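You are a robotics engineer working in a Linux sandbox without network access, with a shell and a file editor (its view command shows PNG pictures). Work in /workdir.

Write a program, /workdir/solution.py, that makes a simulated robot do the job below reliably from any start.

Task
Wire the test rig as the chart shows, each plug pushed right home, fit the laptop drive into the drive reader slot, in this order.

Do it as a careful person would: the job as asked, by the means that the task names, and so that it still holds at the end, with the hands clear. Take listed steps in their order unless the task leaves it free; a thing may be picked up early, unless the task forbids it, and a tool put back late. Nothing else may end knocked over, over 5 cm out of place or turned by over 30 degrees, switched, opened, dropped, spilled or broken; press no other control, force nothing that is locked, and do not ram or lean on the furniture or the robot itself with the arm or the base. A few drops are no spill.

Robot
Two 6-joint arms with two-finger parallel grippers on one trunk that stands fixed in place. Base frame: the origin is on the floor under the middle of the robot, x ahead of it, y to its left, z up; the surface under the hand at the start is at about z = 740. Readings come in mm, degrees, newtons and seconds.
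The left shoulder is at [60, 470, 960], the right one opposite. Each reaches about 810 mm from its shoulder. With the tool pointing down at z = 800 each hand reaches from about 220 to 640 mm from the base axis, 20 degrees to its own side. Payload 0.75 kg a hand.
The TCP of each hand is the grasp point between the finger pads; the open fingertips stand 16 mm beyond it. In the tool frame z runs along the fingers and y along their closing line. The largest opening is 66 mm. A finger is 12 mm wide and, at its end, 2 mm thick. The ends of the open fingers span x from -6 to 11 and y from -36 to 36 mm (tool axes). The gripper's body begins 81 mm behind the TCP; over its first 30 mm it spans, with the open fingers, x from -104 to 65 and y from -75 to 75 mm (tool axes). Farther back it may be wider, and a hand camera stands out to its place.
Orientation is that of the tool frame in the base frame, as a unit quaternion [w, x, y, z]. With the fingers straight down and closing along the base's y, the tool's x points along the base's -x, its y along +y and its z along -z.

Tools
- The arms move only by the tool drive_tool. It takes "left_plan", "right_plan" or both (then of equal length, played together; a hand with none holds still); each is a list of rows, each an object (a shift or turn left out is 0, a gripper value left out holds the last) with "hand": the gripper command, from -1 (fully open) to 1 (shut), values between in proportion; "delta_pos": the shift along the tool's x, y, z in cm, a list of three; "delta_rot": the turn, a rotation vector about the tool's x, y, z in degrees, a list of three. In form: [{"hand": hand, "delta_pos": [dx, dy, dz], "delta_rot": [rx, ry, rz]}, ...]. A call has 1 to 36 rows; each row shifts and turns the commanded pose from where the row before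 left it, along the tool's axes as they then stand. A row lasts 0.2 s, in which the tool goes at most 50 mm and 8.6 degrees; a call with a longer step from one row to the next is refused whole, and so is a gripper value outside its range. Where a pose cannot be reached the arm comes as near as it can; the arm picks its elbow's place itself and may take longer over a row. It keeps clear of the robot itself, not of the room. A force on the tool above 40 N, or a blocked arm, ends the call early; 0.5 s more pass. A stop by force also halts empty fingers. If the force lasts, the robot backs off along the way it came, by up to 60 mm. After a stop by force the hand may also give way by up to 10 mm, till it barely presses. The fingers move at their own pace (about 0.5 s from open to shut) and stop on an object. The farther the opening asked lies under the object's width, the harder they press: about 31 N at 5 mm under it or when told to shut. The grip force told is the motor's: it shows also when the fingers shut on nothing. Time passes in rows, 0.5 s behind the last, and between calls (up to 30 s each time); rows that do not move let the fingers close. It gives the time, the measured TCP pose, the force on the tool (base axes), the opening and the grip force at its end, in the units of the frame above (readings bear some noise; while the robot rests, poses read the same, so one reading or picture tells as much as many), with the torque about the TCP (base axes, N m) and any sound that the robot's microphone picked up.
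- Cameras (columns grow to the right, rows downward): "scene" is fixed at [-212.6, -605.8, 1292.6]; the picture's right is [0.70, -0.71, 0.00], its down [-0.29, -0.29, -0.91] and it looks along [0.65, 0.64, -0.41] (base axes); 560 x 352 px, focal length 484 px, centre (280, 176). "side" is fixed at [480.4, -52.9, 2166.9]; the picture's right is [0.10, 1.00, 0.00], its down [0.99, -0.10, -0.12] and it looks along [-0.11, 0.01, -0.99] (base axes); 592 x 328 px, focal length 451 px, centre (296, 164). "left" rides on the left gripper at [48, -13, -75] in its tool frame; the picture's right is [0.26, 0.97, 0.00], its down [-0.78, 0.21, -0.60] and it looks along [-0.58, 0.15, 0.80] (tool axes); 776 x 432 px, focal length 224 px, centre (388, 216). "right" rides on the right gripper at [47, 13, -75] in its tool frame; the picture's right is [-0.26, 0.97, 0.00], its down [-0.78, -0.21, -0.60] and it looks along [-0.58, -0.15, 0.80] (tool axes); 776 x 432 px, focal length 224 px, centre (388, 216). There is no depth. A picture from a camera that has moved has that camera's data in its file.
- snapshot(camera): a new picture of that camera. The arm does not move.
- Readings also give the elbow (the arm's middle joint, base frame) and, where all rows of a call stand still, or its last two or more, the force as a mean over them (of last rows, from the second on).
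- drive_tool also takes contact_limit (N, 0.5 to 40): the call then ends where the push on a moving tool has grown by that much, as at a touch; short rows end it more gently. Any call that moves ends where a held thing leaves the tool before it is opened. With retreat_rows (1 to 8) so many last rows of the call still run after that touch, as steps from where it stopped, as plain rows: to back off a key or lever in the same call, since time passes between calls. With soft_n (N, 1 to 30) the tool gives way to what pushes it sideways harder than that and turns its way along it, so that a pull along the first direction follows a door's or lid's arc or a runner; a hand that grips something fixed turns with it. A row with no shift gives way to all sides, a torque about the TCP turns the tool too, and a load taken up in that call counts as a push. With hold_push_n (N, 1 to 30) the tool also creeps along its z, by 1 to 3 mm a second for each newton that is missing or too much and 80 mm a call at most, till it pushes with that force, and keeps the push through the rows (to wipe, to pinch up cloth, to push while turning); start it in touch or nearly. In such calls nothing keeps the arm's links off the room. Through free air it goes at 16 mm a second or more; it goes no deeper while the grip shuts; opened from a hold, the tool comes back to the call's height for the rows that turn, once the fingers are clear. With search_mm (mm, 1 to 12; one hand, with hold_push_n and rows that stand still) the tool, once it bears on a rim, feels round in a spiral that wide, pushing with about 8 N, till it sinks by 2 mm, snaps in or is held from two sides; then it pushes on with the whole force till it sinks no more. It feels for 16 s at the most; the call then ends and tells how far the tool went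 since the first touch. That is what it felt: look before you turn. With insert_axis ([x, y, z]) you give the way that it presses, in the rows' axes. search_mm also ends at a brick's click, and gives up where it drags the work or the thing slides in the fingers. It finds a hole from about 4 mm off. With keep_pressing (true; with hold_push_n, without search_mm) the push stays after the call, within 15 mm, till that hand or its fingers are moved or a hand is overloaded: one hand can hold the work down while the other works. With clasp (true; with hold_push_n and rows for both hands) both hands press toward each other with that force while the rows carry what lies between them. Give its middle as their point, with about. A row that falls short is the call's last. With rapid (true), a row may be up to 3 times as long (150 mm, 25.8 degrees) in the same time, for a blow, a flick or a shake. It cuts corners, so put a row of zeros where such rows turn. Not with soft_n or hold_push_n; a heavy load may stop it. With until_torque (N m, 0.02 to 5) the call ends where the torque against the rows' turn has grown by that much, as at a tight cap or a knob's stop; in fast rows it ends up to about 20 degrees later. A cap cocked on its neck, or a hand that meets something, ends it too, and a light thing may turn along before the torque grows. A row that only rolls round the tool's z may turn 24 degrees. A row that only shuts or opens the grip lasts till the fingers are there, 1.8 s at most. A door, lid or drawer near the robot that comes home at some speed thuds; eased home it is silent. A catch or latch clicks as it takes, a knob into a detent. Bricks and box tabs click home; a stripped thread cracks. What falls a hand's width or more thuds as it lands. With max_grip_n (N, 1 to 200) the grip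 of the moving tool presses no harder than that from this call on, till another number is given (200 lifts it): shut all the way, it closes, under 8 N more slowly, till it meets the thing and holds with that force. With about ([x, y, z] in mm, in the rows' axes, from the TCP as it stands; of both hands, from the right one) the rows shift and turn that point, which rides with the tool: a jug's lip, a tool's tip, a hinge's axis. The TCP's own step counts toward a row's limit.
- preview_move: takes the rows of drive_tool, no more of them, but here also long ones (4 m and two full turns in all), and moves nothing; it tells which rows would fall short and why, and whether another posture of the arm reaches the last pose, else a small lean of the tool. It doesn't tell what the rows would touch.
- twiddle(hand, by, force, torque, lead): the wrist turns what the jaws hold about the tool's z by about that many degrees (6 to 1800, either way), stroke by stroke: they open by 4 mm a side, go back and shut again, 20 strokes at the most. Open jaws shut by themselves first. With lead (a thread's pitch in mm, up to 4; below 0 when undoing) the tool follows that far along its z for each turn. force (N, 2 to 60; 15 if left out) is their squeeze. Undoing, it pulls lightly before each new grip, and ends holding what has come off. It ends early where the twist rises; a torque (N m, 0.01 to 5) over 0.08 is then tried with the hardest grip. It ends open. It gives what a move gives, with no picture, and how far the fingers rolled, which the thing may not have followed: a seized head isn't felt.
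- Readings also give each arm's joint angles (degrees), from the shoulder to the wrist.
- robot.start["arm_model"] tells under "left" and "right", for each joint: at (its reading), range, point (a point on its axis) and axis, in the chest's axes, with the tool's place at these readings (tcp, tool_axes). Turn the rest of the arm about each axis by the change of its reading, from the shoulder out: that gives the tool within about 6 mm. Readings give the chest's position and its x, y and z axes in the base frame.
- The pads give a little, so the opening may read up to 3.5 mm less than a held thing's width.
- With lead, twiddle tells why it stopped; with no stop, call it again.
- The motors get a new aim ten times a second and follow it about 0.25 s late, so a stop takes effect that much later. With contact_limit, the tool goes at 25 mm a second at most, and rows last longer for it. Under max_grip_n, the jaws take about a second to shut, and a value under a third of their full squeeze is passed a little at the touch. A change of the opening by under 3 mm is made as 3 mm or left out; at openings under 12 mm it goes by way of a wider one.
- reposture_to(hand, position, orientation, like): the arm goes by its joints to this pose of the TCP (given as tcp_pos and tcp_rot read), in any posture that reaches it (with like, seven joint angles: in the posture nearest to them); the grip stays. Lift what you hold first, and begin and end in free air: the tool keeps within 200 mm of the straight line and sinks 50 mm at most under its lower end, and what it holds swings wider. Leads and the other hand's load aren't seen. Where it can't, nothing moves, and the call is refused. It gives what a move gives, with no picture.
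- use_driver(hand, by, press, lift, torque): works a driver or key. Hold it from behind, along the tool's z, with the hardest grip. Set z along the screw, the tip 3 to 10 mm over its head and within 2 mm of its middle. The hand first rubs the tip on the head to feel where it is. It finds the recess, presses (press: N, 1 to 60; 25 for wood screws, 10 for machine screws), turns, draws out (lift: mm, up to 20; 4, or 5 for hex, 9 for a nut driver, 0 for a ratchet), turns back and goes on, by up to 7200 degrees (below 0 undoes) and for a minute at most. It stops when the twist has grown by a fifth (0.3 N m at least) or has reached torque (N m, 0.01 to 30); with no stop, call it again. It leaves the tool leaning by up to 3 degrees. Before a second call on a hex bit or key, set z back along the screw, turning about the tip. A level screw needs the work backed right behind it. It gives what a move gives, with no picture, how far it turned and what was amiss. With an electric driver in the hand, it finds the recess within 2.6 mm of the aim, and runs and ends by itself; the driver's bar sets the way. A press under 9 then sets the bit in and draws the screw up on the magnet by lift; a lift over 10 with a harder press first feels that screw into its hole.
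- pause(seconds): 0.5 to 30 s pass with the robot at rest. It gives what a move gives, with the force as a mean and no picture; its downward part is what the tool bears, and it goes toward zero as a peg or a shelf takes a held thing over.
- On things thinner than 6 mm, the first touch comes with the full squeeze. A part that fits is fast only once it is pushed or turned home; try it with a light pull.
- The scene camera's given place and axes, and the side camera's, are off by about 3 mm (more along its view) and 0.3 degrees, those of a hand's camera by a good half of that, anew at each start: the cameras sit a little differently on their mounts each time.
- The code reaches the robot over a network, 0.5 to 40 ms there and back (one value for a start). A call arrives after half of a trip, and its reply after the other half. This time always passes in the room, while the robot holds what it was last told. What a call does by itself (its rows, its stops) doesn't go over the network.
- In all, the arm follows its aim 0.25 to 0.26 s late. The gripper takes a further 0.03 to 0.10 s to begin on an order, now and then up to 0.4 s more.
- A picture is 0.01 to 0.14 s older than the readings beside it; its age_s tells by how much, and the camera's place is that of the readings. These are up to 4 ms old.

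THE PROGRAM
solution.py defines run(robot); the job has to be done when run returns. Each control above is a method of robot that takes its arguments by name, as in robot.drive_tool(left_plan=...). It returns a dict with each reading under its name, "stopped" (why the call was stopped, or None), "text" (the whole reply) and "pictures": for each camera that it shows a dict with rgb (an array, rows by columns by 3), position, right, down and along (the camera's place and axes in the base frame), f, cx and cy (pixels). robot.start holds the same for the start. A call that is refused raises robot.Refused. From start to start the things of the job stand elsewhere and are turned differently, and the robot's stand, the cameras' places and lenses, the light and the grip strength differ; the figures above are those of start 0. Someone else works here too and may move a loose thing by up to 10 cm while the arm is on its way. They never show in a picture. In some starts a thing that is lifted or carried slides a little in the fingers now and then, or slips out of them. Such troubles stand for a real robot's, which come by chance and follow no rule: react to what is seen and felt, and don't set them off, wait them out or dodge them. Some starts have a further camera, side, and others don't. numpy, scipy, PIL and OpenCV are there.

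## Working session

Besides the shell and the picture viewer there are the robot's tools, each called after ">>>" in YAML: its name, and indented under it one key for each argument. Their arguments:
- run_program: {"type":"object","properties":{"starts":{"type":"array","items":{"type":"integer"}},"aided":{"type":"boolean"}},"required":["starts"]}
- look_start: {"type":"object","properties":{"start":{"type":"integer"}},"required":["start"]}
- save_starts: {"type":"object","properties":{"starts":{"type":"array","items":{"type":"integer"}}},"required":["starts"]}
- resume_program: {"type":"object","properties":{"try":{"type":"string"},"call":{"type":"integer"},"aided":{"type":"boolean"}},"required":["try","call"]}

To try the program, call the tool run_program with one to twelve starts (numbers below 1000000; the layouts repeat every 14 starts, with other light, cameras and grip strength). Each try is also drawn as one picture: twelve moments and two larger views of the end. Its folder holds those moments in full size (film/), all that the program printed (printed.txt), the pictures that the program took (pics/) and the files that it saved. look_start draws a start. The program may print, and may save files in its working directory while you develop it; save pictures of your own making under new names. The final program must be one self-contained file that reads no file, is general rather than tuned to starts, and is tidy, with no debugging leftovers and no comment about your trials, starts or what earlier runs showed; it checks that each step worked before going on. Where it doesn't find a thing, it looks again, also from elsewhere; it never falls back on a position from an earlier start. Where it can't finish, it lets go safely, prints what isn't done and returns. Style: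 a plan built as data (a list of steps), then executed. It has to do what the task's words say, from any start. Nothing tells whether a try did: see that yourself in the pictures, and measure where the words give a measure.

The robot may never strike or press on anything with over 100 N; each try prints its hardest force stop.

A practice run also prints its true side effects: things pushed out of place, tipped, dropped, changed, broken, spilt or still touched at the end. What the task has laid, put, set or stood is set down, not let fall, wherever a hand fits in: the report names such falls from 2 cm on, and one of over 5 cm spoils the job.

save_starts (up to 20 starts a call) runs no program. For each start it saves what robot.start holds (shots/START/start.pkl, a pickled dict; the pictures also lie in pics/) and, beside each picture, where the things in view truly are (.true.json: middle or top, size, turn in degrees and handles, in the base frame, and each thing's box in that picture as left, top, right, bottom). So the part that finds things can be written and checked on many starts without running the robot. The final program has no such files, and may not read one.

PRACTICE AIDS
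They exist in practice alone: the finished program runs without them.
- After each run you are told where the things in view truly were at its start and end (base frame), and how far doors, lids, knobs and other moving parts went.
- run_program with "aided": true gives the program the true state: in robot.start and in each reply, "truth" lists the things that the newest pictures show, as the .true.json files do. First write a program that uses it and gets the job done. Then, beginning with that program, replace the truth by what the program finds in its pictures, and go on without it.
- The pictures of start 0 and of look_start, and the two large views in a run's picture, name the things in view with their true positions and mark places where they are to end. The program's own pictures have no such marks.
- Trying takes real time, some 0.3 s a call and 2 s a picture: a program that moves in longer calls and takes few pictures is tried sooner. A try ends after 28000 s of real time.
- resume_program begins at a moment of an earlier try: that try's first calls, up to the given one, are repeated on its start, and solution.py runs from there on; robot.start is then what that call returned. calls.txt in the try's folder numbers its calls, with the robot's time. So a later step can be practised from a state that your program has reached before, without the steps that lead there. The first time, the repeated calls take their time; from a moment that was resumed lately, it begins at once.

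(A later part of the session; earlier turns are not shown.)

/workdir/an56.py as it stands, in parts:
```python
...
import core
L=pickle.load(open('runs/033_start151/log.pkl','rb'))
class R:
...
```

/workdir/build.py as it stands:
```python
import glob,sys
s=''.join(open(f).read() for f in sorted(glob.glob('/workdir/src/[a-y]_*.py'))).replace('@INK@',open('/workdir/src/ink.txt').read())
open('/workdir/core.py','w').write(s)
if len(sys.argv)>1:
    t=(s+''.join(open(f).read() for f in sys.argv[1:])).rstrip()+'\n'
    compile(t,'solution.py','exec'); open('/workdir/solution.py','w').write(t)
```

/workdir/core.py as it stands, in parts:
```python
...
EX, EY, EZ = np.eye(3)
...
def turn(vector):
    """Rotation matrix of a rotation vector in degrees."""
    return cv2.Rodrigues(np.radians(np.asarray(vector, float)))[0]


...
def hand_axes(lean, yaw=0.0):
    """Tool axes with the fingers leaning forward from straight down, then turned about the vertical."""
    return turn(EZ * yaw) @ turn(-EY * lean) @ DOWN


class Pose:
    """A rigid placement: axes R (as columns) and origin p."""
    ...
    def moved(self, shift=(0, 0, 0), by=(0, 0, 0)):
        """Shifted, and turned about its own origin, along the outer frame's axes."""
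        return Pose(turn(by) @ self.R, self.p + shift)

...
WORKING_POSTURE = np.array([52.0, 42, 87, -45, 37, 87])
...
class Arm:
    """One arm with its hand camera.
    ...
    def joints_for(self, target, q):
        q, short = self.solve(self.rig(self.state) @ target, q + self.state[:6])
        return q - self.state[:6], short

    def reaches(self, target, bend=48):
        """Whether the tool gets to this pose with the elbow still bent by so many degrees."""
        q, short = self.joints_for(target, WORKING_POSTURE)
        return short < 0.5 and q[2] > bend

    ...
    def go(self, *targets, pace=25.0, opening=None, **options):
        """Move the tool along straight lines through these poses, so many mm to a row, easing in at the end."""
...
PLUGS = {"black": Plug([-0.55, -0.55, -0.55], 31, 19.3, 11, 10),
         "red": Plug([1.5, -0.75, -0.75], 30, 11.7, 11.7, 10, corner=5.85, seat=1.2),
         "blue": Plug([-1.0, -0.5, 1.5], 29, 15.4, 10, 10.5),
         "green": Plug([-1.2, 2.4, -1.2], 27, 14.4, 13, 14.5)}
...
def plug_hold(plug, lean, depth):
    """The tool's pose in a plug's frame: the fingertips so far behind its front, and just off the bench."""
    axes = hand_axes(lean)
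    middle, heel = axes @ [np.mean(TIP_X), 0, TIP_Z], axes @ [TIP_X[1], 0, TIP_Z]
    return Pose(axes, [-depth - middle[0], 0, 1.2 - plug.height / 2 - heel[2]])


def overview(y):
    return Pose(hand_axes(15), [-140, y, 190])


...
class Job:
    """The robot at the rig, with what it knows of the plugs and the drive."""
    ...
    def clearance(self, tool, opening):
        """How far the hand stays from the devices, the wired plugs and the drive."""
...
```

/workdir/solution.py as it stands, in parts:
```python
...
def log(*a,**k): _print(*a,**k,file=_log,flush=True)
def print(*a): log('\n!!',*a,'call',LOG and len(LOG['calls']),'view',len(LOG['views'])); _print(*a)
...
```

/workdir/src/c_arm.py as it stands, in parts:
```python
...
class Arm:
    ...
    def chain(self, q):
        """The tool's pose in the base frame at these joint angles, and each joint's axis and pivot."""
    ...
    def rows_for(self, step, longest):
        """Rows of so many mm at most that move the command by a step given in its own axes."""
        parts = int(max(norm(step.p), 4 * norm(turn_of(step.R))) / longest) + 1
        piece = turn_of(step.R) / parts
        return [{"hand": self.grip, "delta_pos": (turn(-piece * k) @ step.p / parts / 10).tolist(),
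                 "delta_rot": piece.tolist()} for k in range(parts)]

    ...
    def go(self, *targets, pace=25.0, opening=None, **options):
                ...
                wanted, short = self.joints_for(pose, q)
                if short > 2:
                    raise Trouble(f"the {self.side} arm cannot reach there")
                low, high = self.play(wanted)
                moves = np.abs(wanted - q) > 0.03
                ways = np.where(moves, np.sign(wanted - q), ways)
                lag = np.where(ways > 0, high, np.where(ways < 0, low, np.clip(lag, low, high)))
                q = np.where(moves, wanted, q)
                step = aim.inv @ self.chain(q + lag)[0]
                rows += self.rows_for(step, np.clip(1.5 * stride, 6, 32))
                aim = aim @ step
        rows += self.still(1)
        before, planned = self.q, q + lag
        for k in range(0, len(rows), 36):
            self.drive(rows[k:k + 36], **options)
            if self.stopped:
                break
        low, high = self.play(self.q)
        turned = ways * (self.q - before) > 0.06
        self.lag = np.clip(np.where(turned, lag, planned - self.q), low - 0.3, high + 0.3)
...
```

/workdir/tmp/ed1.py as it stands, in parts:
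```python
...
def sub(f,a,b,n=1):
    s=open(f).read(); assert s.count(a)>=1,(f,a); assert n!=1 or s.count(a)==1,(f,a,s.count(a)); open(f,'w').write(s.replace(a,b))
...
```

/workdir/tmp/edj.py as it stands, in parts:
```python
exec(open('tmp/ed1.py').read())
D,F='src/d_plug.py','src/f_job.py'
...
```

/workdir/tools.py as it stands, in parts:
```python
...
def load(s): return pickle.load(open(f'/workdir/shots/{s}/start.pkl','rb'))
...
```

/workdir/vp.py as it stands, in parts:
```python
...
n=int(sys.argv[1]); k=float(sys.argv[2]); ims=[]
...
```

```bash
cd /workdir && cat > tmp/e60.py <<'EOF'
exec(open('tmp/ed1.py').read())
sub('src/c_arm.py','''                step = aim.inv @ self.chain(q + lag)[0]
                rows += self.rows_for(step, np.clip(1.5 * stride, 6, 32))
                aim = aim @ step
''','''                last, aim = aim, self.chain(q + lag)[0]
                rows += self.rows_for(last.inv @ aim, np.clip(1.5 * stride, 6, 32))
''')
EOF
cat tmp/ed1.py | head -20; python tmp/e60.py && python build.py && (ulimit -v 3000000; timeout 100 python an56.py) | cut -c1-900; grep -n "\.inv" src/*.py | grep -v "# dbg" | cut -c1-170
```

```text
import re
def sub(f,a,b,n=1):
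    s=open(f).read(); assert s.count(a)>=1,(f,a); assert n!=1 or s.count(a)==1,(f,a,s.count(a)); open(f,'w').write(s.replace(a,b))
def between(f,a,b,new):
    s=open(f).read(); i=s.index(a); j=s.index(b,i); open(f,'w').write(s[:i]+new+s[j:])
second [ 65.  63.  11. -15.  98.  63.] [28]
[(1, 15.1, 7.0, '3e-07'), (2, 7.7, 6.3, '3e-07'), (3, 7.6, 6.3, '3e-07'), (4, 7.5, 6.3, '3e-07'), (5, 7.5, 6.3, '3e-07'), (6, 7.4, 6.3, '3e-07'), (7, 7.4, 6.2, '3e-07'), (8, 7.4, 6.2, '3e-07'), (9, 7.3, 6.2, '3e-07'), (10, 7.3, 6.2, '3e-07'), (11, 7.3, 6.2, '3e-07'), (12, 29.4, 6.3, '3e-07'), (13, 7.9, 6.3, '3e-07'), (14, 7.0, 6.3, '3e-07'), (15, 7.0, 6.3, '3e-07'), (16, 2.2, 6.5, '3e-07'), (17, 7.0, 6.3, '3e-07'), (18, 7.0, 6.3, '3e-07'), (19, 7.0, 6.3, '3e-07'), (20, 6.9, 6.3, '3e-07'), (21, 4.0, 3.0, '3e-07'), (22, 12.8, 0.8, '3e-07'), (23, 4.0, 0.0, '3e-07'), (24, 1.9, 0.0, '3e-07'), (25, 2.1, 0.0, '3e-07'), (26, 0.0, 0.0, '3e-07')]
first [ 65.  63.  11. -15.  98.  63.] [26]
[(1, 15.0, 6.9, '3e-07'), (2, 8.1, 6.3, '3e-07'), (3, 8.1, 6.3, '3e-07'), (4, 8.0, 6.3, '3e-07'), (5, 8.0, 6.3, '3e-07'), (6, 7.9, 6.3, '3e-07'), (7, 7.9, 6.3, '3e-07'), (8, 7.9, 6.3, '3e-07'), (9, 7.8, 6.2, '3e-07'), (10, 7.8, 6.2, '3e-07'), (11, 7.8, 6.2, '3e-07'), (12, 30.5, 6.5, '3e-07'), (13, 8.3, 6.3, '3e-07'), (14, 7.5, 6.3, '3e-07'), (15, 7.5, 6.3, '3e-07'), (16, 4.0, 6.4, '3e-07'), (17, 7.6, 6.3, '3e-07'), (18, 7.6, 6.3, '3e-07'), (19, 4.5, 3.8, '3e-07'), (20, 13.5, 0.7, '3e-07'), (21, 4.0, 0.0, '3e-07'), (22, 2.0, 0.0, '3e-07'), (23, 2.0, 0.0, '3e-07'), (24, 0.0, 0.0, '3e-07')]
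src/a_base.py:190:    return Fit(x, np.linalg.inv(H), np.where(seen, (top > 0.1) & (np.abs(miss - J @ step) < 0.9), np.nan))
src/b_rig.py:120:        return prior.moved(x[:3], x[3:]), np.linalg.inv(H), weight > 0.2
src/c_arm.py:75:        return self.rig(state).inv @ self.chain(self.q + state[:6])[0]
src/c_arm.py:162:                rows += self.rows_for(last.inv @ aim, np.clip(1.5 * stride, 6, 32))
src/c_arm.py:177:        per_mm = np.linalg.inv(np.vstack([np.radians(np.cross(axes, pose.p - pivots)).T, axes.T]))[:, :3]
src/c_arm.py:208:        step, planned = self.chain(self.q + self.lag)[0].inv @ self.chain(self.q + lag)[0], self.q + lag
src/c_arm.py:231:            gain = self.cover @ H.T @ np.linalg.inv(H @ self.cover @ H.T + noise)
src/f_job.py:138:        return min(np.maximum(low - frame.inv(points), frame.inv(points) - high).max(1).min()
src/f_job.py:144:        held.arm.go(*(place @ held.pose.inv for place in places), **options)
src/f_job.py:312:        along, _, up, _, pitch, _ = (hold @ arm.tool.inv @ sight.pose).minus(Pose())
src/f_job.py:313:        self.holding = Held(arm, plug, hold, hold.inv @ Pose(turn(EY * pitch), [along, 0, up]), arm.opening)
src/f_job.py:430:            meant = held.arm.tool @ held.hold.inv
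src/f_job.py:439:            held.pose = held.arm.tool.inv @ pose
src/f_job.py:476:        arm, plug, home = held.arm, held.plug, aim @ held.pose.inv
src/f_job.py:649:        _, along, up = (DRIVE_HOLD @ arm.tool.inv @ self.drive).p
src/f_job.py:650:        self.holding = Held(arm, None, DRIVE_HOLD, DRIVE_HOLD.inv @ Pose(p=[0, along, up]), arm.opening)
src/f_job.py:658:        guesses = (swung(expected, held.pose.inv(EZ * 8), -EZ * down, EX * roll)
src/f_job.py:663:            held.pose = held.arm.tool.inv @ sight.pose
```

```bash
cd /workdir && ls runs/033_start152/pics | grep png | tr '\n' ' '; cat > an57.py <<'EOF'
import pickle, numpy as np, sys
from core import *
import core
L=pickle.load(open('runs/033_start151/log.pkl','rb'))
class R:
    start=L['start']
core.Arm.record=lambda *a:None
v=[v for v in L['views'] if v['side']=='right' and v['tag']=='down'][-1]
arm=Arm(R,'right',None); arm.state=v['state'].copy()
print('limits',arm.limits.tolist(),'middle',arm.middle, 'reaches overview', arm.reaches(overview(253.8)))
job=Job.__new__(Job); job.wired=set(); job.drive=None
for start in (Pose(hand_axes(35), [-130, arm.middle + arm.sign * 330, 230]),):
  for ly,lean,dep in (((-136.3,181.3,116),25,17),((-174.1,182.2,127),35,17)):
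    arm.q=arm.joints_for(start,WORKING_POSTURE)[0]
    plug=PLUGS['red']; lying=Pose(turn(EZ*ly[2]),[ly[0],ly[1],5.8]); hold=plug_hold(plug,lean,dep)
    target=(lying@hold).moved([-5,0,50])
    orig=Arm.joints_for; k=[0]
    def jf(self,t,q):
        r=orig(self,t,q); k[0]+=1
        print(k[0],np.round(t.p),np.round(r[0]),round(r[1],1),'room',round(job.clearance(t,36)))
        return r
    Arm.joints_for=jf
    Arm.drive=lambda self,rows,**k: print('rows',len(rows))
    try: arm.go(target.moved(EZ*(135-target.p[2])),target)
    except Exception as e: print('EXC',repr(e))
    Arm.joints_for=orig
    print('from working posture',np.round(arm.joints_for(target,WORKING_POSTURE)[0]))
EOF
(ulimit -v 3000000; timeout 100 python an57.py)
```

```text
000_left.png 000_right.png 000_scene.png 000_side.png 004_right.png 006_right.png 009_right.png 010_left.png 014_left.png 016_left.png 019_left.png 021_left.png 024_left.png 028_right.png 030_right.png 033_right.png 035_right.png 039_left.png 042_left.png 046_left.png 057_left.png 059_left.png 063_left.png 082_right.png 084_right.png 089_right.png 099_right.png 102_right.png 121_left.png 123_left.png 125_left.png 128_left.png 130_left.png 132_left.png 135_left.png 139_left.png 146_left.png 149_left.png 166_right.png 171_left.png 187_right.png 192_left.png 205_right.png 207_right.png 211_right.png 218_right.png 221_right.png 238_left.png 242_right.png 257_left.png 262_right.png 277_left.png 279_left.png 290_right.png 292_right.png 296_right.png 303_right.png 306_right.png 322_left.png 324_left.png 329_left.png 336_left.png 339_left.png 354_right.png 356_right.png 360_right.png 367_right.png 370_right.png 385_left.png 390_right.png 405_left.png 408_left.png 412_left.png 417_left.png 421_right.png 435_left.png 437_left.png limits [[-175.0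, 175.0], [-104.0, 70.0], [2.0, 178.0], [-175.0, 175.0], [-105.0, 126.0], [-175.0, 175.0]] middle 194.06375054879064 reaches overview False
1 [-130. -120.  225.] [ 37. -16. 133. -31.  36.  52.] 0.0 room 136
2 [-130. -104.  220.] [ 38. -14. 132. -28.  33.  44.] 0.0 room 131
3 [-130.  -88.  215.] [ 38. -13. 132. -24.  31.  36.] 0.0 room 126
4 [-131.  -72.  210.] [ 39. -11. 131. -19.  29.  28.] 0.0 room 122
5 [-131.  -56.  204.] [ 39.  -9. 130. -14.  27.  18.] 0.0 room 120
6 [-131.  -39.  199.] [ 39.  -7. 128.  -7.  26.   7.] 0.0 room 116
7 [-131.  -23.  194.] [ 40.  -4. 126.  -1.  26.  -4.] 0.0 room 112
8 [-131.   -7.  189.] [ 40.  -2. 124.   6.  26. -15.] 0.0 room 111
9 [-131.    9.  184.] [ 41.   1. 121.  11.  28. -25.] 0.0 room 111
10 [-131.   25.  179.] [ 41.   4. 119.  16.  29. -34.] 0.0 room 111
11 [-131.   41.  174.] [ 41.   7. 115.  20.  32. -42.] 0.0 room 109
12 [-132.   57.  169.] [ 42.  10. 112.  23.  34. -50.] 0.0 room 105
13 [-132.   73.  164.] [ 43.  14. 108.  25.  37. -56.] 0.0 room 102
14 [-132.   89.  159.] [ 43.  17. 104.  26.  41. -61.] 0.0 room 98
15 [-132.  105.  153.] [ 44.  21.  99.  27.  45. -66.] 0.0 room 94
16 [-132.  121.  148.] [ 45.  24.  94.  27.  49. -70.] 0.0 room 91
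17 [-132.  137.  143.] [ 46.  28.  88.  27.  53. -74.] 0.0 room 88
18 [-132.  153.  138.] [ 47.  32.  81.  26.  58. -78.] 0.0 room 84
19 [-132.  163.  135.] [ 47.  35.  77.  26.  61. -80.] 0.0 room 82
20 [-132.  163.  110.] [ 47.  37.  79.  27.  58. -82.] 0.0 room 68
21 [-132.  163.   89.] [ 47.  39.  79.  28.  55. -83.] 0.0 room 63
22 [-132.  163.   79.] [ 47.  40.  80.  28.  54. -84.] 0.0 room 63
23 [-132.  163.   74.] [ 47.  41.  80.  28.  53. -84.] 0.0 room 63
24 [-132.  163.   72.] [ 47.  41.  80.  28.  53. -85.] 0.0 room 60
25 [-132.  163.   70.] [ 47.  41.  80.  29.  53. -85.] 0.0 room 58
26 [-132.  163.   69.] [ 47.  41.  80.  29.  53. -85.] 0.0 room 58
rows 27
from working posture [ 47.  41.  80.  29.  53. -85.]
1 [-132. -121.  225.] [ 37. -17. 134. -31.  35.  52.] 0.0 room 137
2 [-133. -106.  221.] [ 37. -16. 134. -27.  32.  44.] 0.0 room 132
3 [-135.  -92.  216.] [ 37. -15. 134. -23.  29.  36.] 0.0 room 128
4 [-137.  -77.  211.] [ 38. -13. 134. -17.  26.  26.] 0.0 room 128
5 [-139.  -62.  207.] [ 38. -12. 133.  -9.  24.  14.] 0.0 room 123
6 [-140.  -47.  202.] [ 38. -10. 132.  -1.  22.   1.] 0.0 room 122
7 [-142.  -33.  197.] [ 38.  -8. 131.   9.  22. -13.] 0.0 room 123
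8 [-144.  -18.  193.] [ 38.  -6. 130.  18.  22. -27.] 0.0 room 124
9 [-146.   -3.  188.] [ 38.  -3. 128.  26.  23. -39.] 0.0 room 125
10 [-147.   12.  183.] [ 38.  -1. 126.  32.  25. -50.] 0.0 room 126
11 [-149.   26.  179.] [ 39.   2. 124.  37.  28. -59.] 0.0 room 122
12 [-151.   41.  174.] [ 39.   5. 121.  40.  31. -66.] 0.0 room 117
13 [-153.   56.  169.] [ 40.   8. 118.  42.  34. -73.] 0.0 room 114
14 [-154.   71.  165.] [ 40.  11. 114.  43.  38. -78.] 0.0 room 111
15 [-156.   85.  160.] [ 41.  15. 110.  43.  41. -82.] 0.0 room 109
16 [-158.  100.  155.] [ 42.  18. 106.  43.  45. -86.] 0.0 room 105
17 [-160.  115.  151.] [ 43.  22. 101.  42.  49. -90.] 0.0 room 100
18 [-161.  130.  146.] [ 44.  25.  96.  41.  53. -93.] 0.0 room 94
19 [-163.  144.  141.] [ 45.  29.  90.  40.  57. -95.] 0.0 room 88
20 [-165.  159.  136.] [ 46.  33.  84.  39.  62. -98.] 0.0 room 83
21 [-165.  164.  135.] [ 46.  34.  82.  38.  63. -98.] 0.0 room 82
22 [-165.  164.  110.] [  46.   37.   83.   39.   61. -101.] 0.0 room 82
23 [-165.  164.   89.] [  46.   39.   84.   40.   59. -103.] 0.0 room 67
24 [-165.  164.   79.] [  46.   40.   84.   41.   58. -104.] 0.0 room 67
25 [-165.  164.   74.] [  46.   41.   84.   41.   57. -104.] 0.0 room 67
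26 [-165.  164.   71.] [  46.   41.   84.   41.   57. -104.] 0.0 room 66
27 [-165.  164.   69.] [  46.   41.   84.   41.   57. -105.] 0.0 room 64
28 [-165.  164.   69.] [  46.   41.   84.   42.   57. -105.] 0.0 room 63
rows 29
from working posture [  46.   41.   84. -139.  -57.   75.]
```

```bash
cd /workdir && for n in 207_right 211_right 218_right 221_right 238_left 242_right 257_left 262_right 277_left 435_left 437_left; do python - <<EOF
import json
d=json.load(open('runs/033_start152/pics/$n.json')); print('$n',{k:d[k] for k in ('position','along') if k in d})
EOF
done; python vp.py 3 0.75 033_start152:207,211,218,238,242,257 ; cat vp.py
```

```text
207_right {'position': [342.1, 50.1, 858.1], 'along': [0.5888, -0.6504, -0.4799]}
211_right {'position': [349.2, 52.6, 822.7], 'along': [0.5899, -0.6532, -0.4747]}
218_right {'position': [373.9, -40.6, 841.0], 'along': [0.8485, -0.2031, -0.4886]}
221_right {'position': [389.7, -39.5, 840.6], 'along': [0.8483, -0.2009, -0.4899]}
238_left {'position': [290.3, 103.8, 993.2], 'along': [0.7667, 0.1605, -0.6216]}
242_right {'position': [366.5, 34.5, 843.9], 'along': [0.1135, -0.7016, -0.7034]}
257_left {'position': [292.4, -33.0, 994.5], 'along': [0.7649, 0.1697, -0.6213]}
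262_right {'position': [373.3, -0.7, 846.0], 'along': [0.2476, -0.6645, -0.7052]}
277_left {'position': [291.9, -28.9, 997.9], 'along': [0.765, 0.1658, -0.6223]}
435_left {'position': [292.2, 1.4, 995.8], 'along': [0.7652, 0.1619, -0.6231]}
437_left {'position': [292.9, 44.9, 993.0], 'along': [0.7562, 0.173, -0.6311]}
# usage: vp.py cols zoom run:call,call ...   (pictures that the final program took)
import sys,glob
from tools import *
n=int(sys.argv[1]); k=float(sys.argv[2]); ims=[]
for a in sys.argv[3:]:
    r,ids=a.split(':')
    fs=sorted(glob.glob(f'/workdir/runs/{r}/pics/*.png'))
    if ids=='': print(' '.join(f.split('/')[-1][:5] for f in fs)); continue
    for i in map(int,ids.split(',')):
        f=[f for f in fs if int(f.split('/')[-1].split('_')[0])==i][0]
        im=cv2.imread(f)[...,::-1]
        im=up(im[40:270,258:518][::-1,::-1],k) if k>1 else cv2.resize(im[::-1,::-1][100:,100:700],None,fx=k,fy=k,interpolation=cv2.INTER_AREA)
        ims.append(label((255*(im/255.)**.75).astype('u1'),f"{r[4:]} {f.split('/')[-1]}"))
if ims: save('tmp/f.png',grid(ims,n))
```

View /workdir/tmp/f.png

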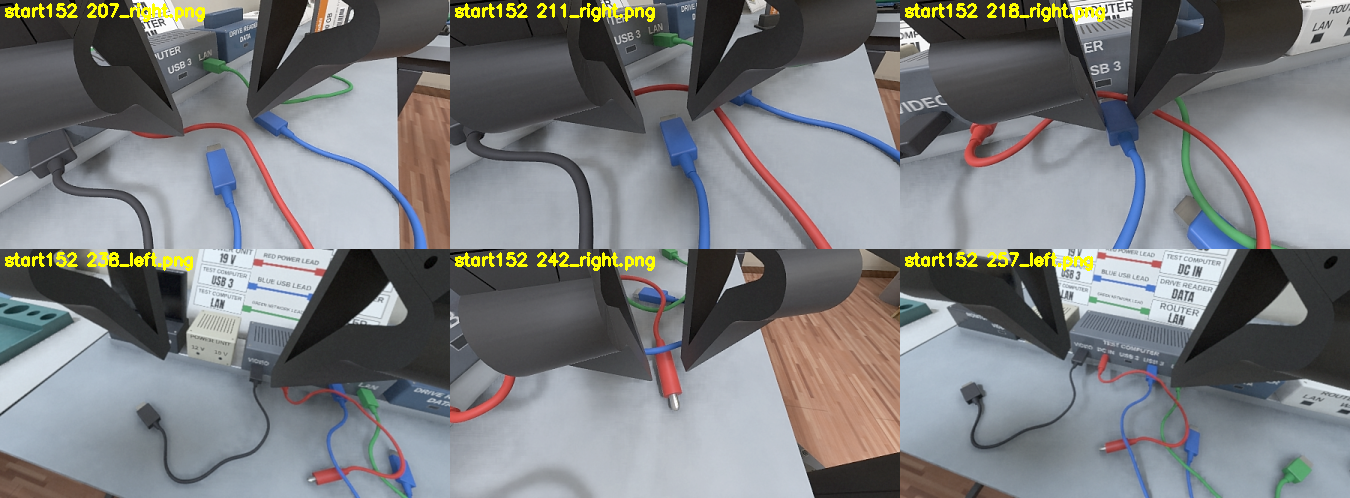

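>>> save_starts:
  starts: [152]

```text
shots/152: start.pkl, pics/000_scene.true.json, pics/000_right.true.json, pics/000_left.true.json, pics/000_side.true.json
```

```bash
cd /workdir && cat > an58.py <<'EOF'
import pickle,glob,numpy as np
for f in sorted(glob.glob('shots/*/start.pkl'),key=lambda f:int(f.split('/')[1])):
    s=pickle.load(open(f,'rb')); A=np.array(s['chest axes']); print(f.split('/')[1],'%.0e'%np.abs(A@A.T-np.eye(3)).max(),end='; ')
print(A)
EOF
timeout 100 python an58.py
```

```text
0 0e+00; 1 0e+00; 2 0e+00; 3 0e+00; 4 0e+00; 5 2e-07; 6 0e+00; 7 2e-07; 8 0e+00; 9 2e-07; 10 0e+00; 11 0e+00; 12 0e+00; 13 0e+00; 152 2e-07; [[ 1.e+00  4.e-04  0.e+00]
 [-4.e-04  1.e+00  0.e+00]
 [ 0.e+00  0.e+00  1.e+00]]
```

```bash
cd /workdir && python final.py && python -c "import solution; print('ok')" && grep -n "dbg\|log(\|LOG\|open(" solution.py | head; wc solution.py
```

```text
unused name _ 474
unused name _ 642
unused name _ 778
unused name _ 954
unused name _ 1403
unused name _ 1451
unused name _ 1551
unused name _ 1615
unused name _ 305
unused name _ 330
unused name _ 836
unused name _ 1190
unused name _ 1190
unused name _ 1190
unused name _ 1225
unused name _ 1236
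unused name _ 1506
unused name _ 1540
unused name _ 738
unused name _ 1381
unused local find_drive score 879
unused local find_drive score 882
unused arg rig self
unused arg move self
unused arg rise self
1633 lines
ok
 1632  9986 88362 solution.py
```

>>> run_program:
  starts: [154,155,156,157,158,159,160,161,162,163,166,167]

```text
start 154: the program ran to its end; ended at 599 s after 372 calls; force stops 3, the hardest at 40 N; side effects: none; picture: runs/035_start154/film.png
truly, at the start (base frame, mm): black video lead middle [388.0, 305.0, 743.0]; black plug middle [475.0, 318.0, 745.0], turned -113.0 degrees; black plug middle [439.0, 233.0, 745.0], turned -113.0 degrees; red power lead middle [358.0, 151.0, 743.0]; red plug middle [446.0, 156.0, 746.0], turned -118.0 degrees; red plug middle [403.0, 75.0, 746.0], turned -118.0 degrees; blue usb lead middle [376.0, -166.0, 743.0]; blue plug middle [457.0, -129.0, 745.0], turned -94.0 degrees; blue plug middle [446.0, -215.0, 745.0], turned -94.0 degrees; green network lead middle [381.0, -209.0, 744.0]; green plug middle [466.0, -178.0, 746.0], turned -100.0 degrees; green plug middle [447.0, -268.0, 746.0], turned -100.0 degrees; laptop drive middle [448.0, -382.0, 795.0], turned -103.0 degrees; drive reader slot top [542.0, -195.0, 811.0], turned -90.0 degrees; drive holder middle [448.0, -382.0, 753.0], turned -103.0 degrees; wiring chart middle [696.0, 27.0, 873.0], turned -94.0 degrees
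truly, at the end (base frame, mm): black video lead middle [416.0, 156.0, 770.0]; black plug middle [482.0, 245.0, 778.0], turned -90.0 degrees; black plug middle [482.0, 69.0, 778.0], turned -90.0 degrees; red power lead middle [409.0, 80.0, 770.0]; red plug middle [484.0, 134.0, 778.0], turned -90.0 degrees; red plug middle [484.0, 27.0, 778.0], turned -90.0 degrees; blue usb lead middle [413.0, -124.0, 766.0]; blue plug middle [484.0, -57.0, 778.0], turned -90.0 degrees; blue plug middle [484.0, -195.0, 778.0], turned -90.0 degrees; green network lead middle [421.0, -195.0, 769.0]; green plug middle [486.0, -99.0, 778.0], turned -89.0 degrees; green plug middle [487.0, -291.0, 778.0], turned -90.0 degrees; laptop drive middle [542.0, -196.0, 861.0], turned -91.0 degrees; drive reader slot top [542.0, -195.0, 811.0], turned -90.0 degrees; drive holder middle [447.0, -382.0, 753.0], turned -103.0 degrees; battery shell middle [346.0, -545.0, 747.0], turned -2.0 degrees

start 155: the program ran to its end; ended at 588 s after 352 calls; force stops 2, the hardest at 40 N; side effects: none; picture: runs/035_start155/film.png
truly, at the start (base frame, mm): black video lead middle [376.0, 249.0, 743.0]; black plug middle [464.0, 254.0, 745.0], turned -118.0 degrees; black plug middle [420.0, 173.0, 745.0], turned -118.0 degrees; red power lead middle [325.0, 9.0, 743.0]; red plug middle [387.0, 71.0, 746.0], turned -76.0 degrees; red plug middle [409.0, -18.0, 746.0], turned -76.0 degrees; blue usb lead middle [378.0, -242.0, 743.0]; blue plug middle [427.0, -170.0, 745.0], turned -66.0 degrees; blue plug middle [465.0, -254.0, 745.0], turned -66.0 degrees; green network lead middle [317.0, -312.0, 743.0]; green plug middle [396.0, -269.0, 747.0], turned -92.0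 degrees; green plug middle [393.0, -361.0, 746.0], turned -92.0 degrees; laptop drive middle [401.0, -512.0, 795.0], turned -142.0 degrees; drive reader slot top [542.0, -295.0, 811.0], turned -90.0 degrees; drive holder middle [401.0, -512.0, 753.0], turned -142.0 degrees
truly, at the end (base frame, mm): black video lead middle [416.0, 55.0, 771.0]; black plug middle [482.0, 145.0, 779.0], turned -90.0 degrees; black plug middle [482.0, -31.0, 778.0], turned -90.0 degrees; red power lead middle [409.0, -19.0, 767.0]; red plug middle [484.0, 34.0, 778.0], turned -90.0 degrees; red plug middle [484.0, -73.0, 777.0], turned -90.0 degrees; blue usb lead middle [412.0, -226.0, 767.0]; blue plug middle [484.0, -157.0, 778.0], turned -90.0 degrees; blue plug middle [484.0, -295.0, 778.0], turned -90.0 degrees; green network lead middle [421.0, -295.0, 771.0]; green plug middle [487.0, -199.0, 778.0], turned -90.0 degrees; green plug middle [486.0, -391.0, 778.0], turned -90.0 degrees; laptop drive middle [541.0, -295.0, 861.0], turned -90.0 degrees; drive reader slot top [542.0, -295.0, 811.0], turned -90.0 degrees; drive holder middle [401.0, -512.0, 753.0], turned -142.0 degrees; caddy middle [417.0, 525.0, 755.0], turned -90.0 degrees

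start 156: the program ran to its end; ended at 548 s after 332 calls; force stops 1, the hardest at 40 N; side effects: none; picture: runs/035_start156/film.png
truly, at the start (base frame, mm): black video lead middle [379.0, 286.0, 743.0]; black plug middle [448.0, 340.0, 745.0], turned -84.0 degrees; black plug middle [458.0, 248.0, 745.0], turned -84.0 degrees; red power lead middle [381.0, 35.0, 743.0]; red plug middle [427.0, 110.0, 746.0], turned -63.0 degrees; red plug middle [469.0, 28.0, 746.0], turned -63.0 degrees; blue usb lead middle [341.0, -48.0, 743.0]; blue plug middle [402.0, 15.0, 745.0], turned -76.0 degrees; blue plug middle [425.0, -74.0, 745.0], turned -76.0 degrees; green network lead middle [379.0, -253.0, 743.0]; green plug middle [445.0, -193.0, 746.0], turned -78.0 degrees; green plug middle [464.0, -283.0, 746.0], turned -78.0 degrees; laptop drive middle [454.0, -381.0, 795.0], turned -90.0 degrees; drive reader slot top [541.0, -195.0, 811.0], turned -90.0 degrees; drive holder middle [454.0, -381.0, 753.0], turned -90.0 degrees; wiring chart middle [709.0, -5.0, 873.0], turned -83.0 degrees
truly, at the end (base frame, mm): black video lead middle [415.0, 156.0, 772.0]; black plug middle [482.0, 245.0, 778.0], turned -90.0 degrees; black plug middle [482.0, 69.0, 778.0], turned -90.0 degrees; red power lead middle [410.0, 81.0, 769.0]; red plug middle [484.0, 134.0, 778.0], turned -90.0 degrees; red plug middle [484.0, 27.0, 778.0], turned -90.0 degrees; blue usb lead middle [412.0, -127.0, 769.0]; blue plug middle [484.0, -57.0, 778.0], turned -90.0 degrees; blue plug middle [483.0, -195.0, 778.0], turned -90.0 degrees; green network lead middle [422.0, -195.0, 766.0]; green plug middle [486.0, -99.0, 778.0], turned -89.0 degrees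; green plug middle [487.0, -291.0, 778.0], turned -90.0 degrees; laptop drive middle [541.0, -196.0, 861.0], turned -90.0 degrees; drive reader slot top [541.0, -195.0, 811.0], turned -90.0 degrees; drive holder middle [454.0, -380.0, 753.0], turned -90.0 degrees; battery shell middle [346.0, -545.0, 747.0], turned -2.0 degrees

start 157: the program ran to its end; ended at 668 s after 406 calls; force stops 3, the hardest at 40 N; side effects: none; picture: runs/035_start157/film.png
truly, at the start (base frame, mm): black video lead middle [378.0, 200.0, 743.0]; black plug middle [430.0, 243.0, 745.0], turned -64.0 degrees; black plug middle [471.0, 160.0, 745.0], turned -64.0 degrees; red power lead middle [295.0, 96.0, 741.0]; red plug middle [357.0, 158.0, 746.0], turned -76.0 degrees; red plug middle [379.0, 70.0, 746.0], turned -76.0 degrees; blue usb lead middle [331.0, -32.0, 743.0]; blue plug middle [409.0, 7.0, 745.0], turned -95.0 degrees; blue plug middle [402.0, -85.0, 745.0], turned -95.0 degrees; green network lead middle [319.0, -212.0, 743.0]; green plug middle [405.0, -189.0, 746.0], turned -106.0 degrees; green plug middle [380.0, -278.0, 746.0], turned -106.0 degrees; laptop drive middle [455.0, -375.0, 795.0], turned -140.0 degrees; drive reader slot top [541.0, -195.0, 811.0], turned -90.0 degrees; drive holder middle [455.0, -375.0, 753.0], turned -140.0 degrees; wiring chart middle [718.0, -9.0, 873.0], turned -86.0 degrees
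truly, at the end (base frame, mm): black video lead middle [418.0, 168.0, 765.0]; black plug middle [482.0, 245.0, 779.0], turned -90.0 degrees; black plug middle [482.0, 69.0, 778.0], turned -90.0 degrees; red power lead middle [409.0, 79.0, 771.0]; red plug middle [483.0, 134.0, 779.0], turned -88.0 degrees; red plug middle [484.0, 27.0, 778.0], turned -90.0 degrees; blue usb lead middle [415.0, -128.0, 769.0]; blue plug middle [484.0, -57.0, 778.0], turned -90.0 degrees; blue plug middle [484.0, -195.0, 778.0], turned -90.0 degrees; green network lead middle [419.0, -191.0, 769.0]; green plug middle [486.0, -99.0, 778.0], turned -89.0 degrees; green plug middle [487.0, -291.0, 778.0], turned -90.0 degrees; laptop drive middle [542.0, -196.0, 861.0], turned -90.0 degrees; drive reader slot top [541.0, -195.0, 811.0], turned -90.0 degrees; drive holder middle [455.0, -375.0, 753.0], turned -140.0 degrees; battery shell middle [346.0, -545.0, 747.0], turned -2.0 degrees
Trouble with plug 7 of 8: a cable lies across a red plug

start 158: the program ran to its end; ended at 592 s after 359 calls; force stops 2, the hardest at 40 N; side effects: none; picture: runs/035_start158/film.png
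truly, at the start (base frame, mm): black video lead middle [329.0, 289.0, 743.0]; black plug middle [411.0, 319.0, 745.0], turned -101.0 degrees; black plug middle [393.0, 229.0, 745.0], turned -101.0 degrees; red power lead middle [351.0, 98.0, 743.0]; red plug middle [428.0, 142.0, 746.0], turned -92.0 degrees; red plug middle [425.0, 50.0, 746.0], turned -92.0 degrees; blue usb lead middle [366.0, -73.0, 743.0]; blue plug middle [439.0, -22.0, 745.0], turned -87.0 degrees; blue plug middle [444.0, -114.0, 745.0], turned -87.0 degrees; green network lead middle [345.0, -213.0, 743.0]; green plug middle [435.0, -212.0, 746.0], turned -120.0 degrees; green plug middle [388.0, -291.0, 746.0], turned -120.0 degrees; laptop drive middle [435.0, -405.0, 795.0], turned -126.0 degrees; drive reader slot top [542.0, -195.0, 811.0], turned -90.0 degrees; drive holder middle [435.0, -405.0, 753.0], turned -126.0 degrees
truly, at the end (base frame, mm): black video lead middle [416.0, 155.0, 771.0]; black plug middle [482.0, 245.0, 778.0], turned -90.0 degrees; black plug middle [482.0, 69.0, 778.0], turned -90.0 degrees; red power lead middle [409.0, 80.0, 767.0]; red plug middle [484.0, 134.0, 778.0], turned -90.0 degrees; red plug middle [484.0, 27.0, 777.0], turned -90.0 degrees; blue usb lead middle [415.0, -129.0, 769.0]; blue plug middle [484.0, -57.0, 778.0], turned -90.0 degrees; blue plug middle [484.0, -195.0, 778.0], turned -90.0 degrees; green network lead middle [419.0, -192.0, 770.0]; green plug middle [487.0, -99.0, 778.0], turned -90.0 degrees; green plug middle [487.0, -291.0, 778.0], turned -90.0 degrees; laptop drive middle [542.0, -195.0, 861.0], turned -91.0 degrees; drive reader slot top [542.0, -195.0, 811.0], turned -90.0 degrees; drive holder middle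 [435.0, -405.0, 753.0], turned -126.0 degrees; battery shell middle [346.0, -545.0, 747.0], turned -2.0 degrees

start 159: the program ran to its end; ended at 538 s after 330 calls; force stops 2, the hardest at 40 N; side effects: none; picture: runs/035_start159/film.png
truly, at the start (base frame, mm): black video lead middle [387.0, 192.0, 743.0]; black plug middle [453.0, 249.0, 745.0], turned -81.0 degrees; black plug middle [468.0, 158.0, 745.0], turned -81.0 degrees; red power lead middle [304.0, 137.0, 742.0]; red plug middle [390.0, 157.0, 746.0], turned -108.0 degrees; red plug middle [362.0, 70.0, 746.0], turned -108.0 degrees; blue usb lead middle [339.0, -50.0, 743.0]; blue plug middle [411.0, 1.0, 745.0], turned -86.0 degrees; blue plug middle [417.0, -91.0, 745.0], turned -86.0 degrees; green network lead middle [332.0, -230.0, 743.0]; green plug middle [380.0, -155.0, 746.0], turned -63.0 degrees; green plug middle [421.0, -237.0, 746.0], turned -63.0 degrees; laptop drive middle [421.0, -399.0, 795.0], turned -125.0 degrees; drive reader slot top [541.0, -195.0, 811.0], turned -90.0 degrees; drive holder middle [421.0, -399.0, 753.0], turned -125.0 degrees
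truly, at the end (base frame, mm): black video lead middle [416.0, 156.0, 769.0]; black plug middle [482.0, 245.0, 778.0], turned -90.0 degrees; black plug middle [482.0, 69.0, 778.0], turned -90.0 degrees; red power lead middle [409.0, 80.0, 771.0]; red plug middle [484.0, 134.0, 779.0], turned -90.0 degrees; red plug middle [484.0, 27.0, 778.0], turned -90.0 degrees; blue usb lead middle [411.0, -126.0, 770.0]; blue plug middle [484.0, -57.0, 778.0], turned -90.0 degrees; blue plug middle [484.0, -195.0, 778.0], turned -90.0 degrees; green network lead middle [422.0, -197.0, 768.0]; green plug middle [487.0, -99.0, 778.0], turned -90.0 degrees; green plug middle [487.0, -291.0, 778.0], turned -90.0 degrees; laptop drive middle [541.0, -196.0, 861.0], turned -90.0 degrees; drive reader slot top [541.0, -195.0, 811.0], turned -90.0 degrees; drive holder middle [421.0, -399.0, 753.0], turned -125.0 degrees; battery shell middle [346.0, -545.0, 747.0], turned -2.0 degrees

start 160: the program ran to its end; ended at 763 s after 442 calls; force stops 5, the hardest at 40 N; side effects: none; picture: runs/035_start160/film.png
truly, at the start (base frame, mm): black video lead middle [354.0, 210.0, 743.0]; black plug middle [409.0, 279.0, 745.0], turned -70.0 degrees; black plug middle [441.0, 193.0, 745.0], turned -70.0 degrees; red power lead middle [401.0, 30.0, 743.0]; red plug middle [478.0, 73.0, 746.0], turned -92.0 degrees; red plug middle [474.0, -19.0, 746.0], turned -92.0 degrees; blue usb lead middle [353.0, 2.0, 744.0]; blue plug middle [439.0, 20.0, 745.0], turned -109.0 degrees; blue plug middle [408.0, -66.0, 745.0], turned -110.0 degrees; green network lead middle [339.0, -220.0, 743.0]; green plug middle [398.0, -152.0, 746.0], turned -72.0 degrees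; green plug middle [427.0, -239.0, 746.0], turned -72.0 degrees; laptop drive middle [428.0, -371.0, 795.0], turned -111.0 degrees; drive reader slot top [541.0, -195.0, 811.0], turned -90.0 degrees; drive holder middle [428.0, -371.0, 753.0], turned -111.0 degrees
truly, at the end (base frame, mm): black video lead middle [416.0, 155.0, 772.0]; black plug middle [482.0, 245.0, 779.0], turned -89.0 degrees; black plug middle [482.0, 69.0, 778.0], turned -90.0 degrees; red power lead middle [410.0, 81.0, 766.0]; red plug middle [484.0, 134.0, 778.0], turned -90.0 degrees; red plug middle [484.0, 27.0, 778.0], turned -91.0 degrees; blue usb lead middle [411.0, -125.0, 769.0]; blue plug middle [484.0, -57.0, 778.0], turned -90.0 degrees; blue plug middle [483.0, -195.0, 778.0], turned -90.0 degrees; green network lead middle [420.0, -197.0, 771.0]; green plug middle [486.0, -100.0, 778.0], turned -89.0 degrees; green plug middle [486.0, -291.0, 778.0], turned -91.0 degrees; laptop drive middle [541.0, -196.0, 861.0], turned -91.0 degrees; drive reader slot top [541.0, -195.0, 811.0], turned -90.0 degrees; drive holder middle [427.0, -371.0, 753.0], turned -110.0 degrees; battery shell middle [346.0, -545.0, 747.0], turned -2.0 degrees
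Trouble with plug 2 of 8: it slipped out of the fingers
Trouble with plug 8 of 8: something lay in the way beside a blue plug

start 161: the program ran to its end; ended at 565 s after 344 calls; force stops 0; side effects: none; picture: runs/035_start161/film.png
truly, at the start (base frame, mm): black video lead middle [354.0, 203.0, 743.0]; black plug middle [393.0, 282.0, 745.0], turned -58.0 degrees; black plug middle [442.0, 204.0, 745.0], turned -58.0 degrees; red power lead middle [302.0, 106.0, 742.0]; red plug middle [386.0, 129.0, 746.0], turned -106.0 degrees; red plug middle [361.0, 42.0, 746.0], turned -106.0 degrees; blue usb lead middle [376.0, -71.0, 743.0]; blue plug middle [440.0, -12.0, 745.0], turned -79.0 degrees; blue plug middle [458.0, -102.0, 745.0], turned -79.0 degrees; green network lead middle [387.0, -260.0, 743.0]; green plug middle [475.0, -243.0, 746.0], turned -110.0 degrees; green plug middle [444.0, -330.0, 746.0], turned -110.0 degrees; laptop drive middle [430.0, -404.0, 795.0], turned -162.0 degrees; drive reader slot top [541.0, -195.0, 811.0], turned -90.0 degrees; wiring chart middle [693.0, -93.0, 873.0], turned -91.0 degrees; drive holder middle [430.0, -404.0, 753.0], turned -162.0 degrees
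truly, at the end (base frame, mm): black video lead middle [416.0, 156.0, 771.0]; black plug middle [482.0, 245.0, 779.0], turned -90.0 degrees; black plug middle [482.0, 70.0, 778.0], turned -91.0 degrees; red power lead middle [409.0, 80.0, 769.0]; red plug middle [484.0, 134.0, 778.0], turned -90.0 degrees; red plug middle [484.0, 27.0, 778.0], turned -90.0 degrees; blue usb lead middle [412.0, -127.0, 768.0]; blue plug middle [484.0, -57.0, 778.0], turned -90.0 degrees; blue plug middle [484.0, -195.0, 778.0], turned -90.0 degrees; green network lead middle [421.0, -194.0, 771.0]; green plug middle [486.0, -99.0, 778.0], turned -89.0 degrees; green plug middle [487.0, -291.0, 778.0], turned -90.0 degrees; laptop drive middle [542.0, -195.0, 861.0], turned -91.0 degrees; drive reader slot top [541.0, -195.0, 811.0], turned -90.0 degrees; drive holder middle [430.0, -404.0, 753.0], turned -163.0 degrees; battery shell middle [346.0, -545.0, 747.0], turned -2.0 degrees

start 162: the program ran to its end; ended at 564 s after 346 calls; force stops 0; side effects: none; picture: runs/035_start162/film.png
truly, at the start (base frame, mm): black video lead middle [352.0, 322.0, 743.0]; black plug middle [436.0, 348.0, 745.0], turned -104.0 degrees; black plug middle [413.0, 259.0, 745.0], turned -104.0 degrees; red power lead middle [351.0, 55.0, 743.0]; red plug middle [419.0, 112.0, 746.0], turned -81.0 degrees; red plug middle [433.0, 21.0, 746.0], turned -81.0 degrees; blue usb lead middle [334.0, -108.0, 744.0]; blue plug middle [419.0, -47.0, 745.0], turned -76.0 degrees; blue plug middle [399.0, -163.0, 749.0], turned -94.0 degrees; green network lead middle [360.0, -187.0, 743.0]; green plug middle [457.0, -187.0, 746.0], turned -117.0 degrees; green plug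 middle [391.0, -272.0, 746.0], turned -127.0 degrees; laptop drive middle [400.0, -390.0, 795.0], turned -144.0 degrees; drive reader slot top [541.0, -195.0, 811.0], turned -90.0 degrees; wiring chart middle [718.0, -38.0, 873.0], turned -91.0 degrees; drive holder middle [400.0, -390.0, 753.0], turned -144.0 degrees
truly, at the end (base frame, mm): black video lead middle [415.0, 156.0, 771.0]; black plug middle [483.0, 245.0, 778.0], turned -90.0 degrees; black plug middle [482.0, 69.0, 778.0], turned -91.0 degrees; red power lead middle [410.0, 83.0, 768.0]; red plug middle [484.0, 134.0, 778.0], turned -91.0 degrees; red plug middle [484.0, 27.0, 778.0], turned -91.0 degrees; blue usb lead middle [415.0, -128.0, 770.0]; blue plug middle [483.0, -57.0, 778.0], turned -90.0 degrees; blue plug middle [483.0, -195.0, 778.0], turned -90.0 degrees; green network lead middle [419.0, -191.0, 770.0]; green plug middle [486.0, -99.0, 778.0], turned -89.0 degrees; green plug middle [486.0, -291.0, 778.0], turned -90.0 degrees; laptop drive middle [542.0, -195.0, 861.0], turned -91.0 degrees; drive reader slot top [541.0, -195.0, 811.0], turned -90.0 degrees; drive holder middle [400.0, -391.0, 753.0], turned -144.0 degrees; battery shell middle [346.0, -545.0, 747.0], turned -2.0 degrees

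start 163: the program ran to its end; ended at 574 s after 339 calls; force stops 1, the hardest at 40 N; side effects: none; picture: runs/035_start163/film.png
truly, at the start (base frame, mm): black video lead middle [387.0, 153.0, 743.0]; black plug middle [431.0, 230.0, 745.0], turned -61.0 degrees; black plug middle [475.0, 149.0, 745.0], turned -61.0 degrees; red power lead middle [374.0, -48.0, 743.0]; red plug middle [449.0, -1.0, 746.0], turned -89.0 degrees; red plug middle [450.0, -93.0, 746.0], turned -89.0 degrees; blue usb lead middle [369.0, -218.0, 745.0]; blue plug middle [428.0, -142.0, 745.0], turned -75.0 degrees; blue plug middle [453.0, -231.0, 745.0], turned -75.0 degrees; green network lead middle [345.0, -336.0, 743.0]; green plug middle [386.0, -256.0, 746.0], turned -58.0 degrees; green plug middle [434.0, -335.0, 746.0], turned -58.0 degrees; laptop drive middle [400.0, -434.0, 795.0], turned -132.0 degrees; drive reader slot top [542.0, -245.0, 811.0], turned -90.0 degrees; drive holder middle [400.0, -434.0, 753.0], turned -132.0 degrees; wiring chart middle [711.0, -79.0, 873.0], turned -87.0 degrees
truly, at the end (base frame, mm): black video lead middle [416.0, 106.0, 771.0]; black plug middle [482.0, 195.0, 778.0], turned -90.0 degrees; black plug middle [482.0, 19.0, 778.0], turned -90.0 degrees; red power lead middle [410.0, 31.0, 767.0]; red plug middle [484.0, 84.0, 778.0], turned -90.0 degrees; red plug middle [484.0, -23.0, 778.0], turned -90.0 degrees; blue usb lead middle [410.0, -187.0, 772.0]; blue plug middle [484.0, -107.0, 778.0], turned -90.0 degrees; blue plug middle [484.0, -245.0, 778.0], turned -90.0 degrees; green network lead middle [422.0, -245.0, 768.0]; green plug middle [487.0, -149.0, 778.0], turned -90.0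 degrees; green plug middle [487.0, -341.0, 778.0], turned -90.0 degrees; laptop drive middle [542.0, -244.0, 861.0], turned -91.0 degrees; drive reader slot top [542.0, -245.0, 811.0], turned -90.0 degrees; drive holder middle [401.0, -434.0, 753.0], turned -133.0 degrees; caddy middle [417.0, 575.0, 755.0], turned -90.0 degrees

start 166: the program ran to its end; ended at 675 s after 397 calls; force stops 1, the hardest at 40 N; side effects: none; picture: runs/035_start166/film.png
truly, at the start (base frame, mm): black video lead middle [344.0, 281.0, 743.0]; black plug middle [406.0, 343.0, 745.0], turned -76.0 degrees; black plug middle [428.0, 254.0, 745.0], turned -76.0 degrees; red power lead middle [308.0, 85.0, 742.0]; red plug middle [355.0, 155.0, 746.0], turned -68.0 degrees; red plug middle [400.0, 71.0, 746.0], turned -69.0 degrees; blue usb lead middle [343.0, 0.0, 744.0]; blue plug middle [425.0, 13.0, 745.0], turned -116.0 degrees; blue plug middle [396.0, -75.0, 745.0], turned -115.0 degrees; green network lead middle [349.0, -221.0, 743.0]; green plug middle [434.0, -191.0, 746.0], turned -101.0 degrees; green plug middle [415.0, -281.0, 746.0], turned -101.0 degrees; laptop drive middle [414.0, -374.0, 795.0], turned -138.0 degrees; drive reader slot top [542.0, -195.0, 811.0], turned -90.0 degrees; drive holder middle [414.0, -374.0, 753.0], turned -138.0 degrees; wiring chart middle [696.0, 38.0, 873.0], turned -94.0 degrees
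truly, at the end (base frame, mm): black video lead middle [416.0, 156.0, 771.0]; black plug middle [482.0, 245.0, 778.0], turned -90.0 degrees; black plug middle [482.0, 70.0, 778.0], turned -91.0 degrees; red power lead middle [412.0, 79.0, 762.0]; red plug middle [483.0, 134.0, 779.0], turned -89.0 degrees; red plug middle [483.0, 28.0, 778.0], turned -93.0 degrees; blue usb lead middle [411.0, -122.0, 771.0]; blue plug middle [484.0, -57.0, 778.0], turned -90.0 degrees; blue plug middle [484.0, -195.0, 778.0], turned -90.0 degrees; green network lead middle [422.0, -194.0, 767.0]; green plug middle [486.0, -99.0, 778.0], turned -89.0 degrees; green plug middle [487.0, -291.0, 778.0], turned -90.0 degrees; laptop drive middle [542.0, -196.0, 861.0], turned -91.0 degrees; drive reader slot top [542.0, -195.0, 811.0], turned -90.0 degrees; drive holder middle [414.0, -374.0, 753.0], turned -138.0 degrees; battery shell middle [346.0, -545.0, 747.0], turned -2.0 degrees

start 167: the program ran to its end; ended at 589 s after 361 calls; force stops 1, the hardest at 40 N; side effects: none; picture: runs/035_start167/film.png
truly, at the start (base frame, mm): black video lead middle [387.0, 317.0, 743.0]; black plug middle [475.0, 322.0, 745.0], turned -118.0 degrees; black plug middle [432.0, 241.0, 745.0], turned -118.0 degrees; red power lead middle [376.0, 83.0, 743.0]; red plug middle [432.0, 151.0, 746.0], turned -71.0 degrees; red plug middle [462.0, 64.0, 746.0], turned -71.0 degrees; blue usb lead middle [355.0, -5.0, 744.0]; blue plug middle [442.0, 6.0, 746.0], turned -114.0 degrees; blue plug middle [404.0, -80.0, 745.0], turned -116.0 degrees; green network lead middle [389.0, -181.0, 743.0]; green plug middle [477.0, -172.0, 746.0], turned -116.0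 degrees; green plug middle [440.0, -256.0, 746.0], turned -115.0 degrees; laptop drive middle [438.0, -402.0, 795.0], turned -145.0 degrees; drive reader slot top [541.0, -195.0, 811.0], turned -90.0 degrees; drive holder middle [438.0, -402.0, 753.0], turned -145.0 degrees
truly, at the end (base frame, mm): black video lead middle [416.0, 155.0, 770.0]; black plug middle [482.0, 245.0, 778.0], turned -89.0 degrees; black plug middle [482.0, 69.0, 778.0], turned -90.0 degrees; red power lead middle [409.0, 80.0, 768.0]; red plug middle [484.0, 134.0, 777.0], turned -91.0 degrees; red plug middle [484.0, 27.0, 778.0], turned -90.0 degrees; blue usb lead middle [411.0, -126.0, 770.0]; blue plug middle [483.0, -57.0, 778.0], turned -89.0 degrees; blue plug middle [484.0, -195.0, 778.0], turned -90.0 degrees; green network lead middle [422.0, -195.0, 767.0]; green plug middle [487.0, -99.0, 778.0], turned -90.0 degrees; green plug middle [487.0, -291.0, 778.0], turned -90.0 degrees; laptop drive middle [542.0, -196.0, 861.0], turned -91.0 degrees; drive reader slot top [541.0, -195.0, 811.0], turned -90.0 degrees; drive holder middle [438.0, -402.0, 753.0], turned -145.0 degrees; battery shell middle [346.0, -545.0, 747.0], turned -2.0 degrees
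```

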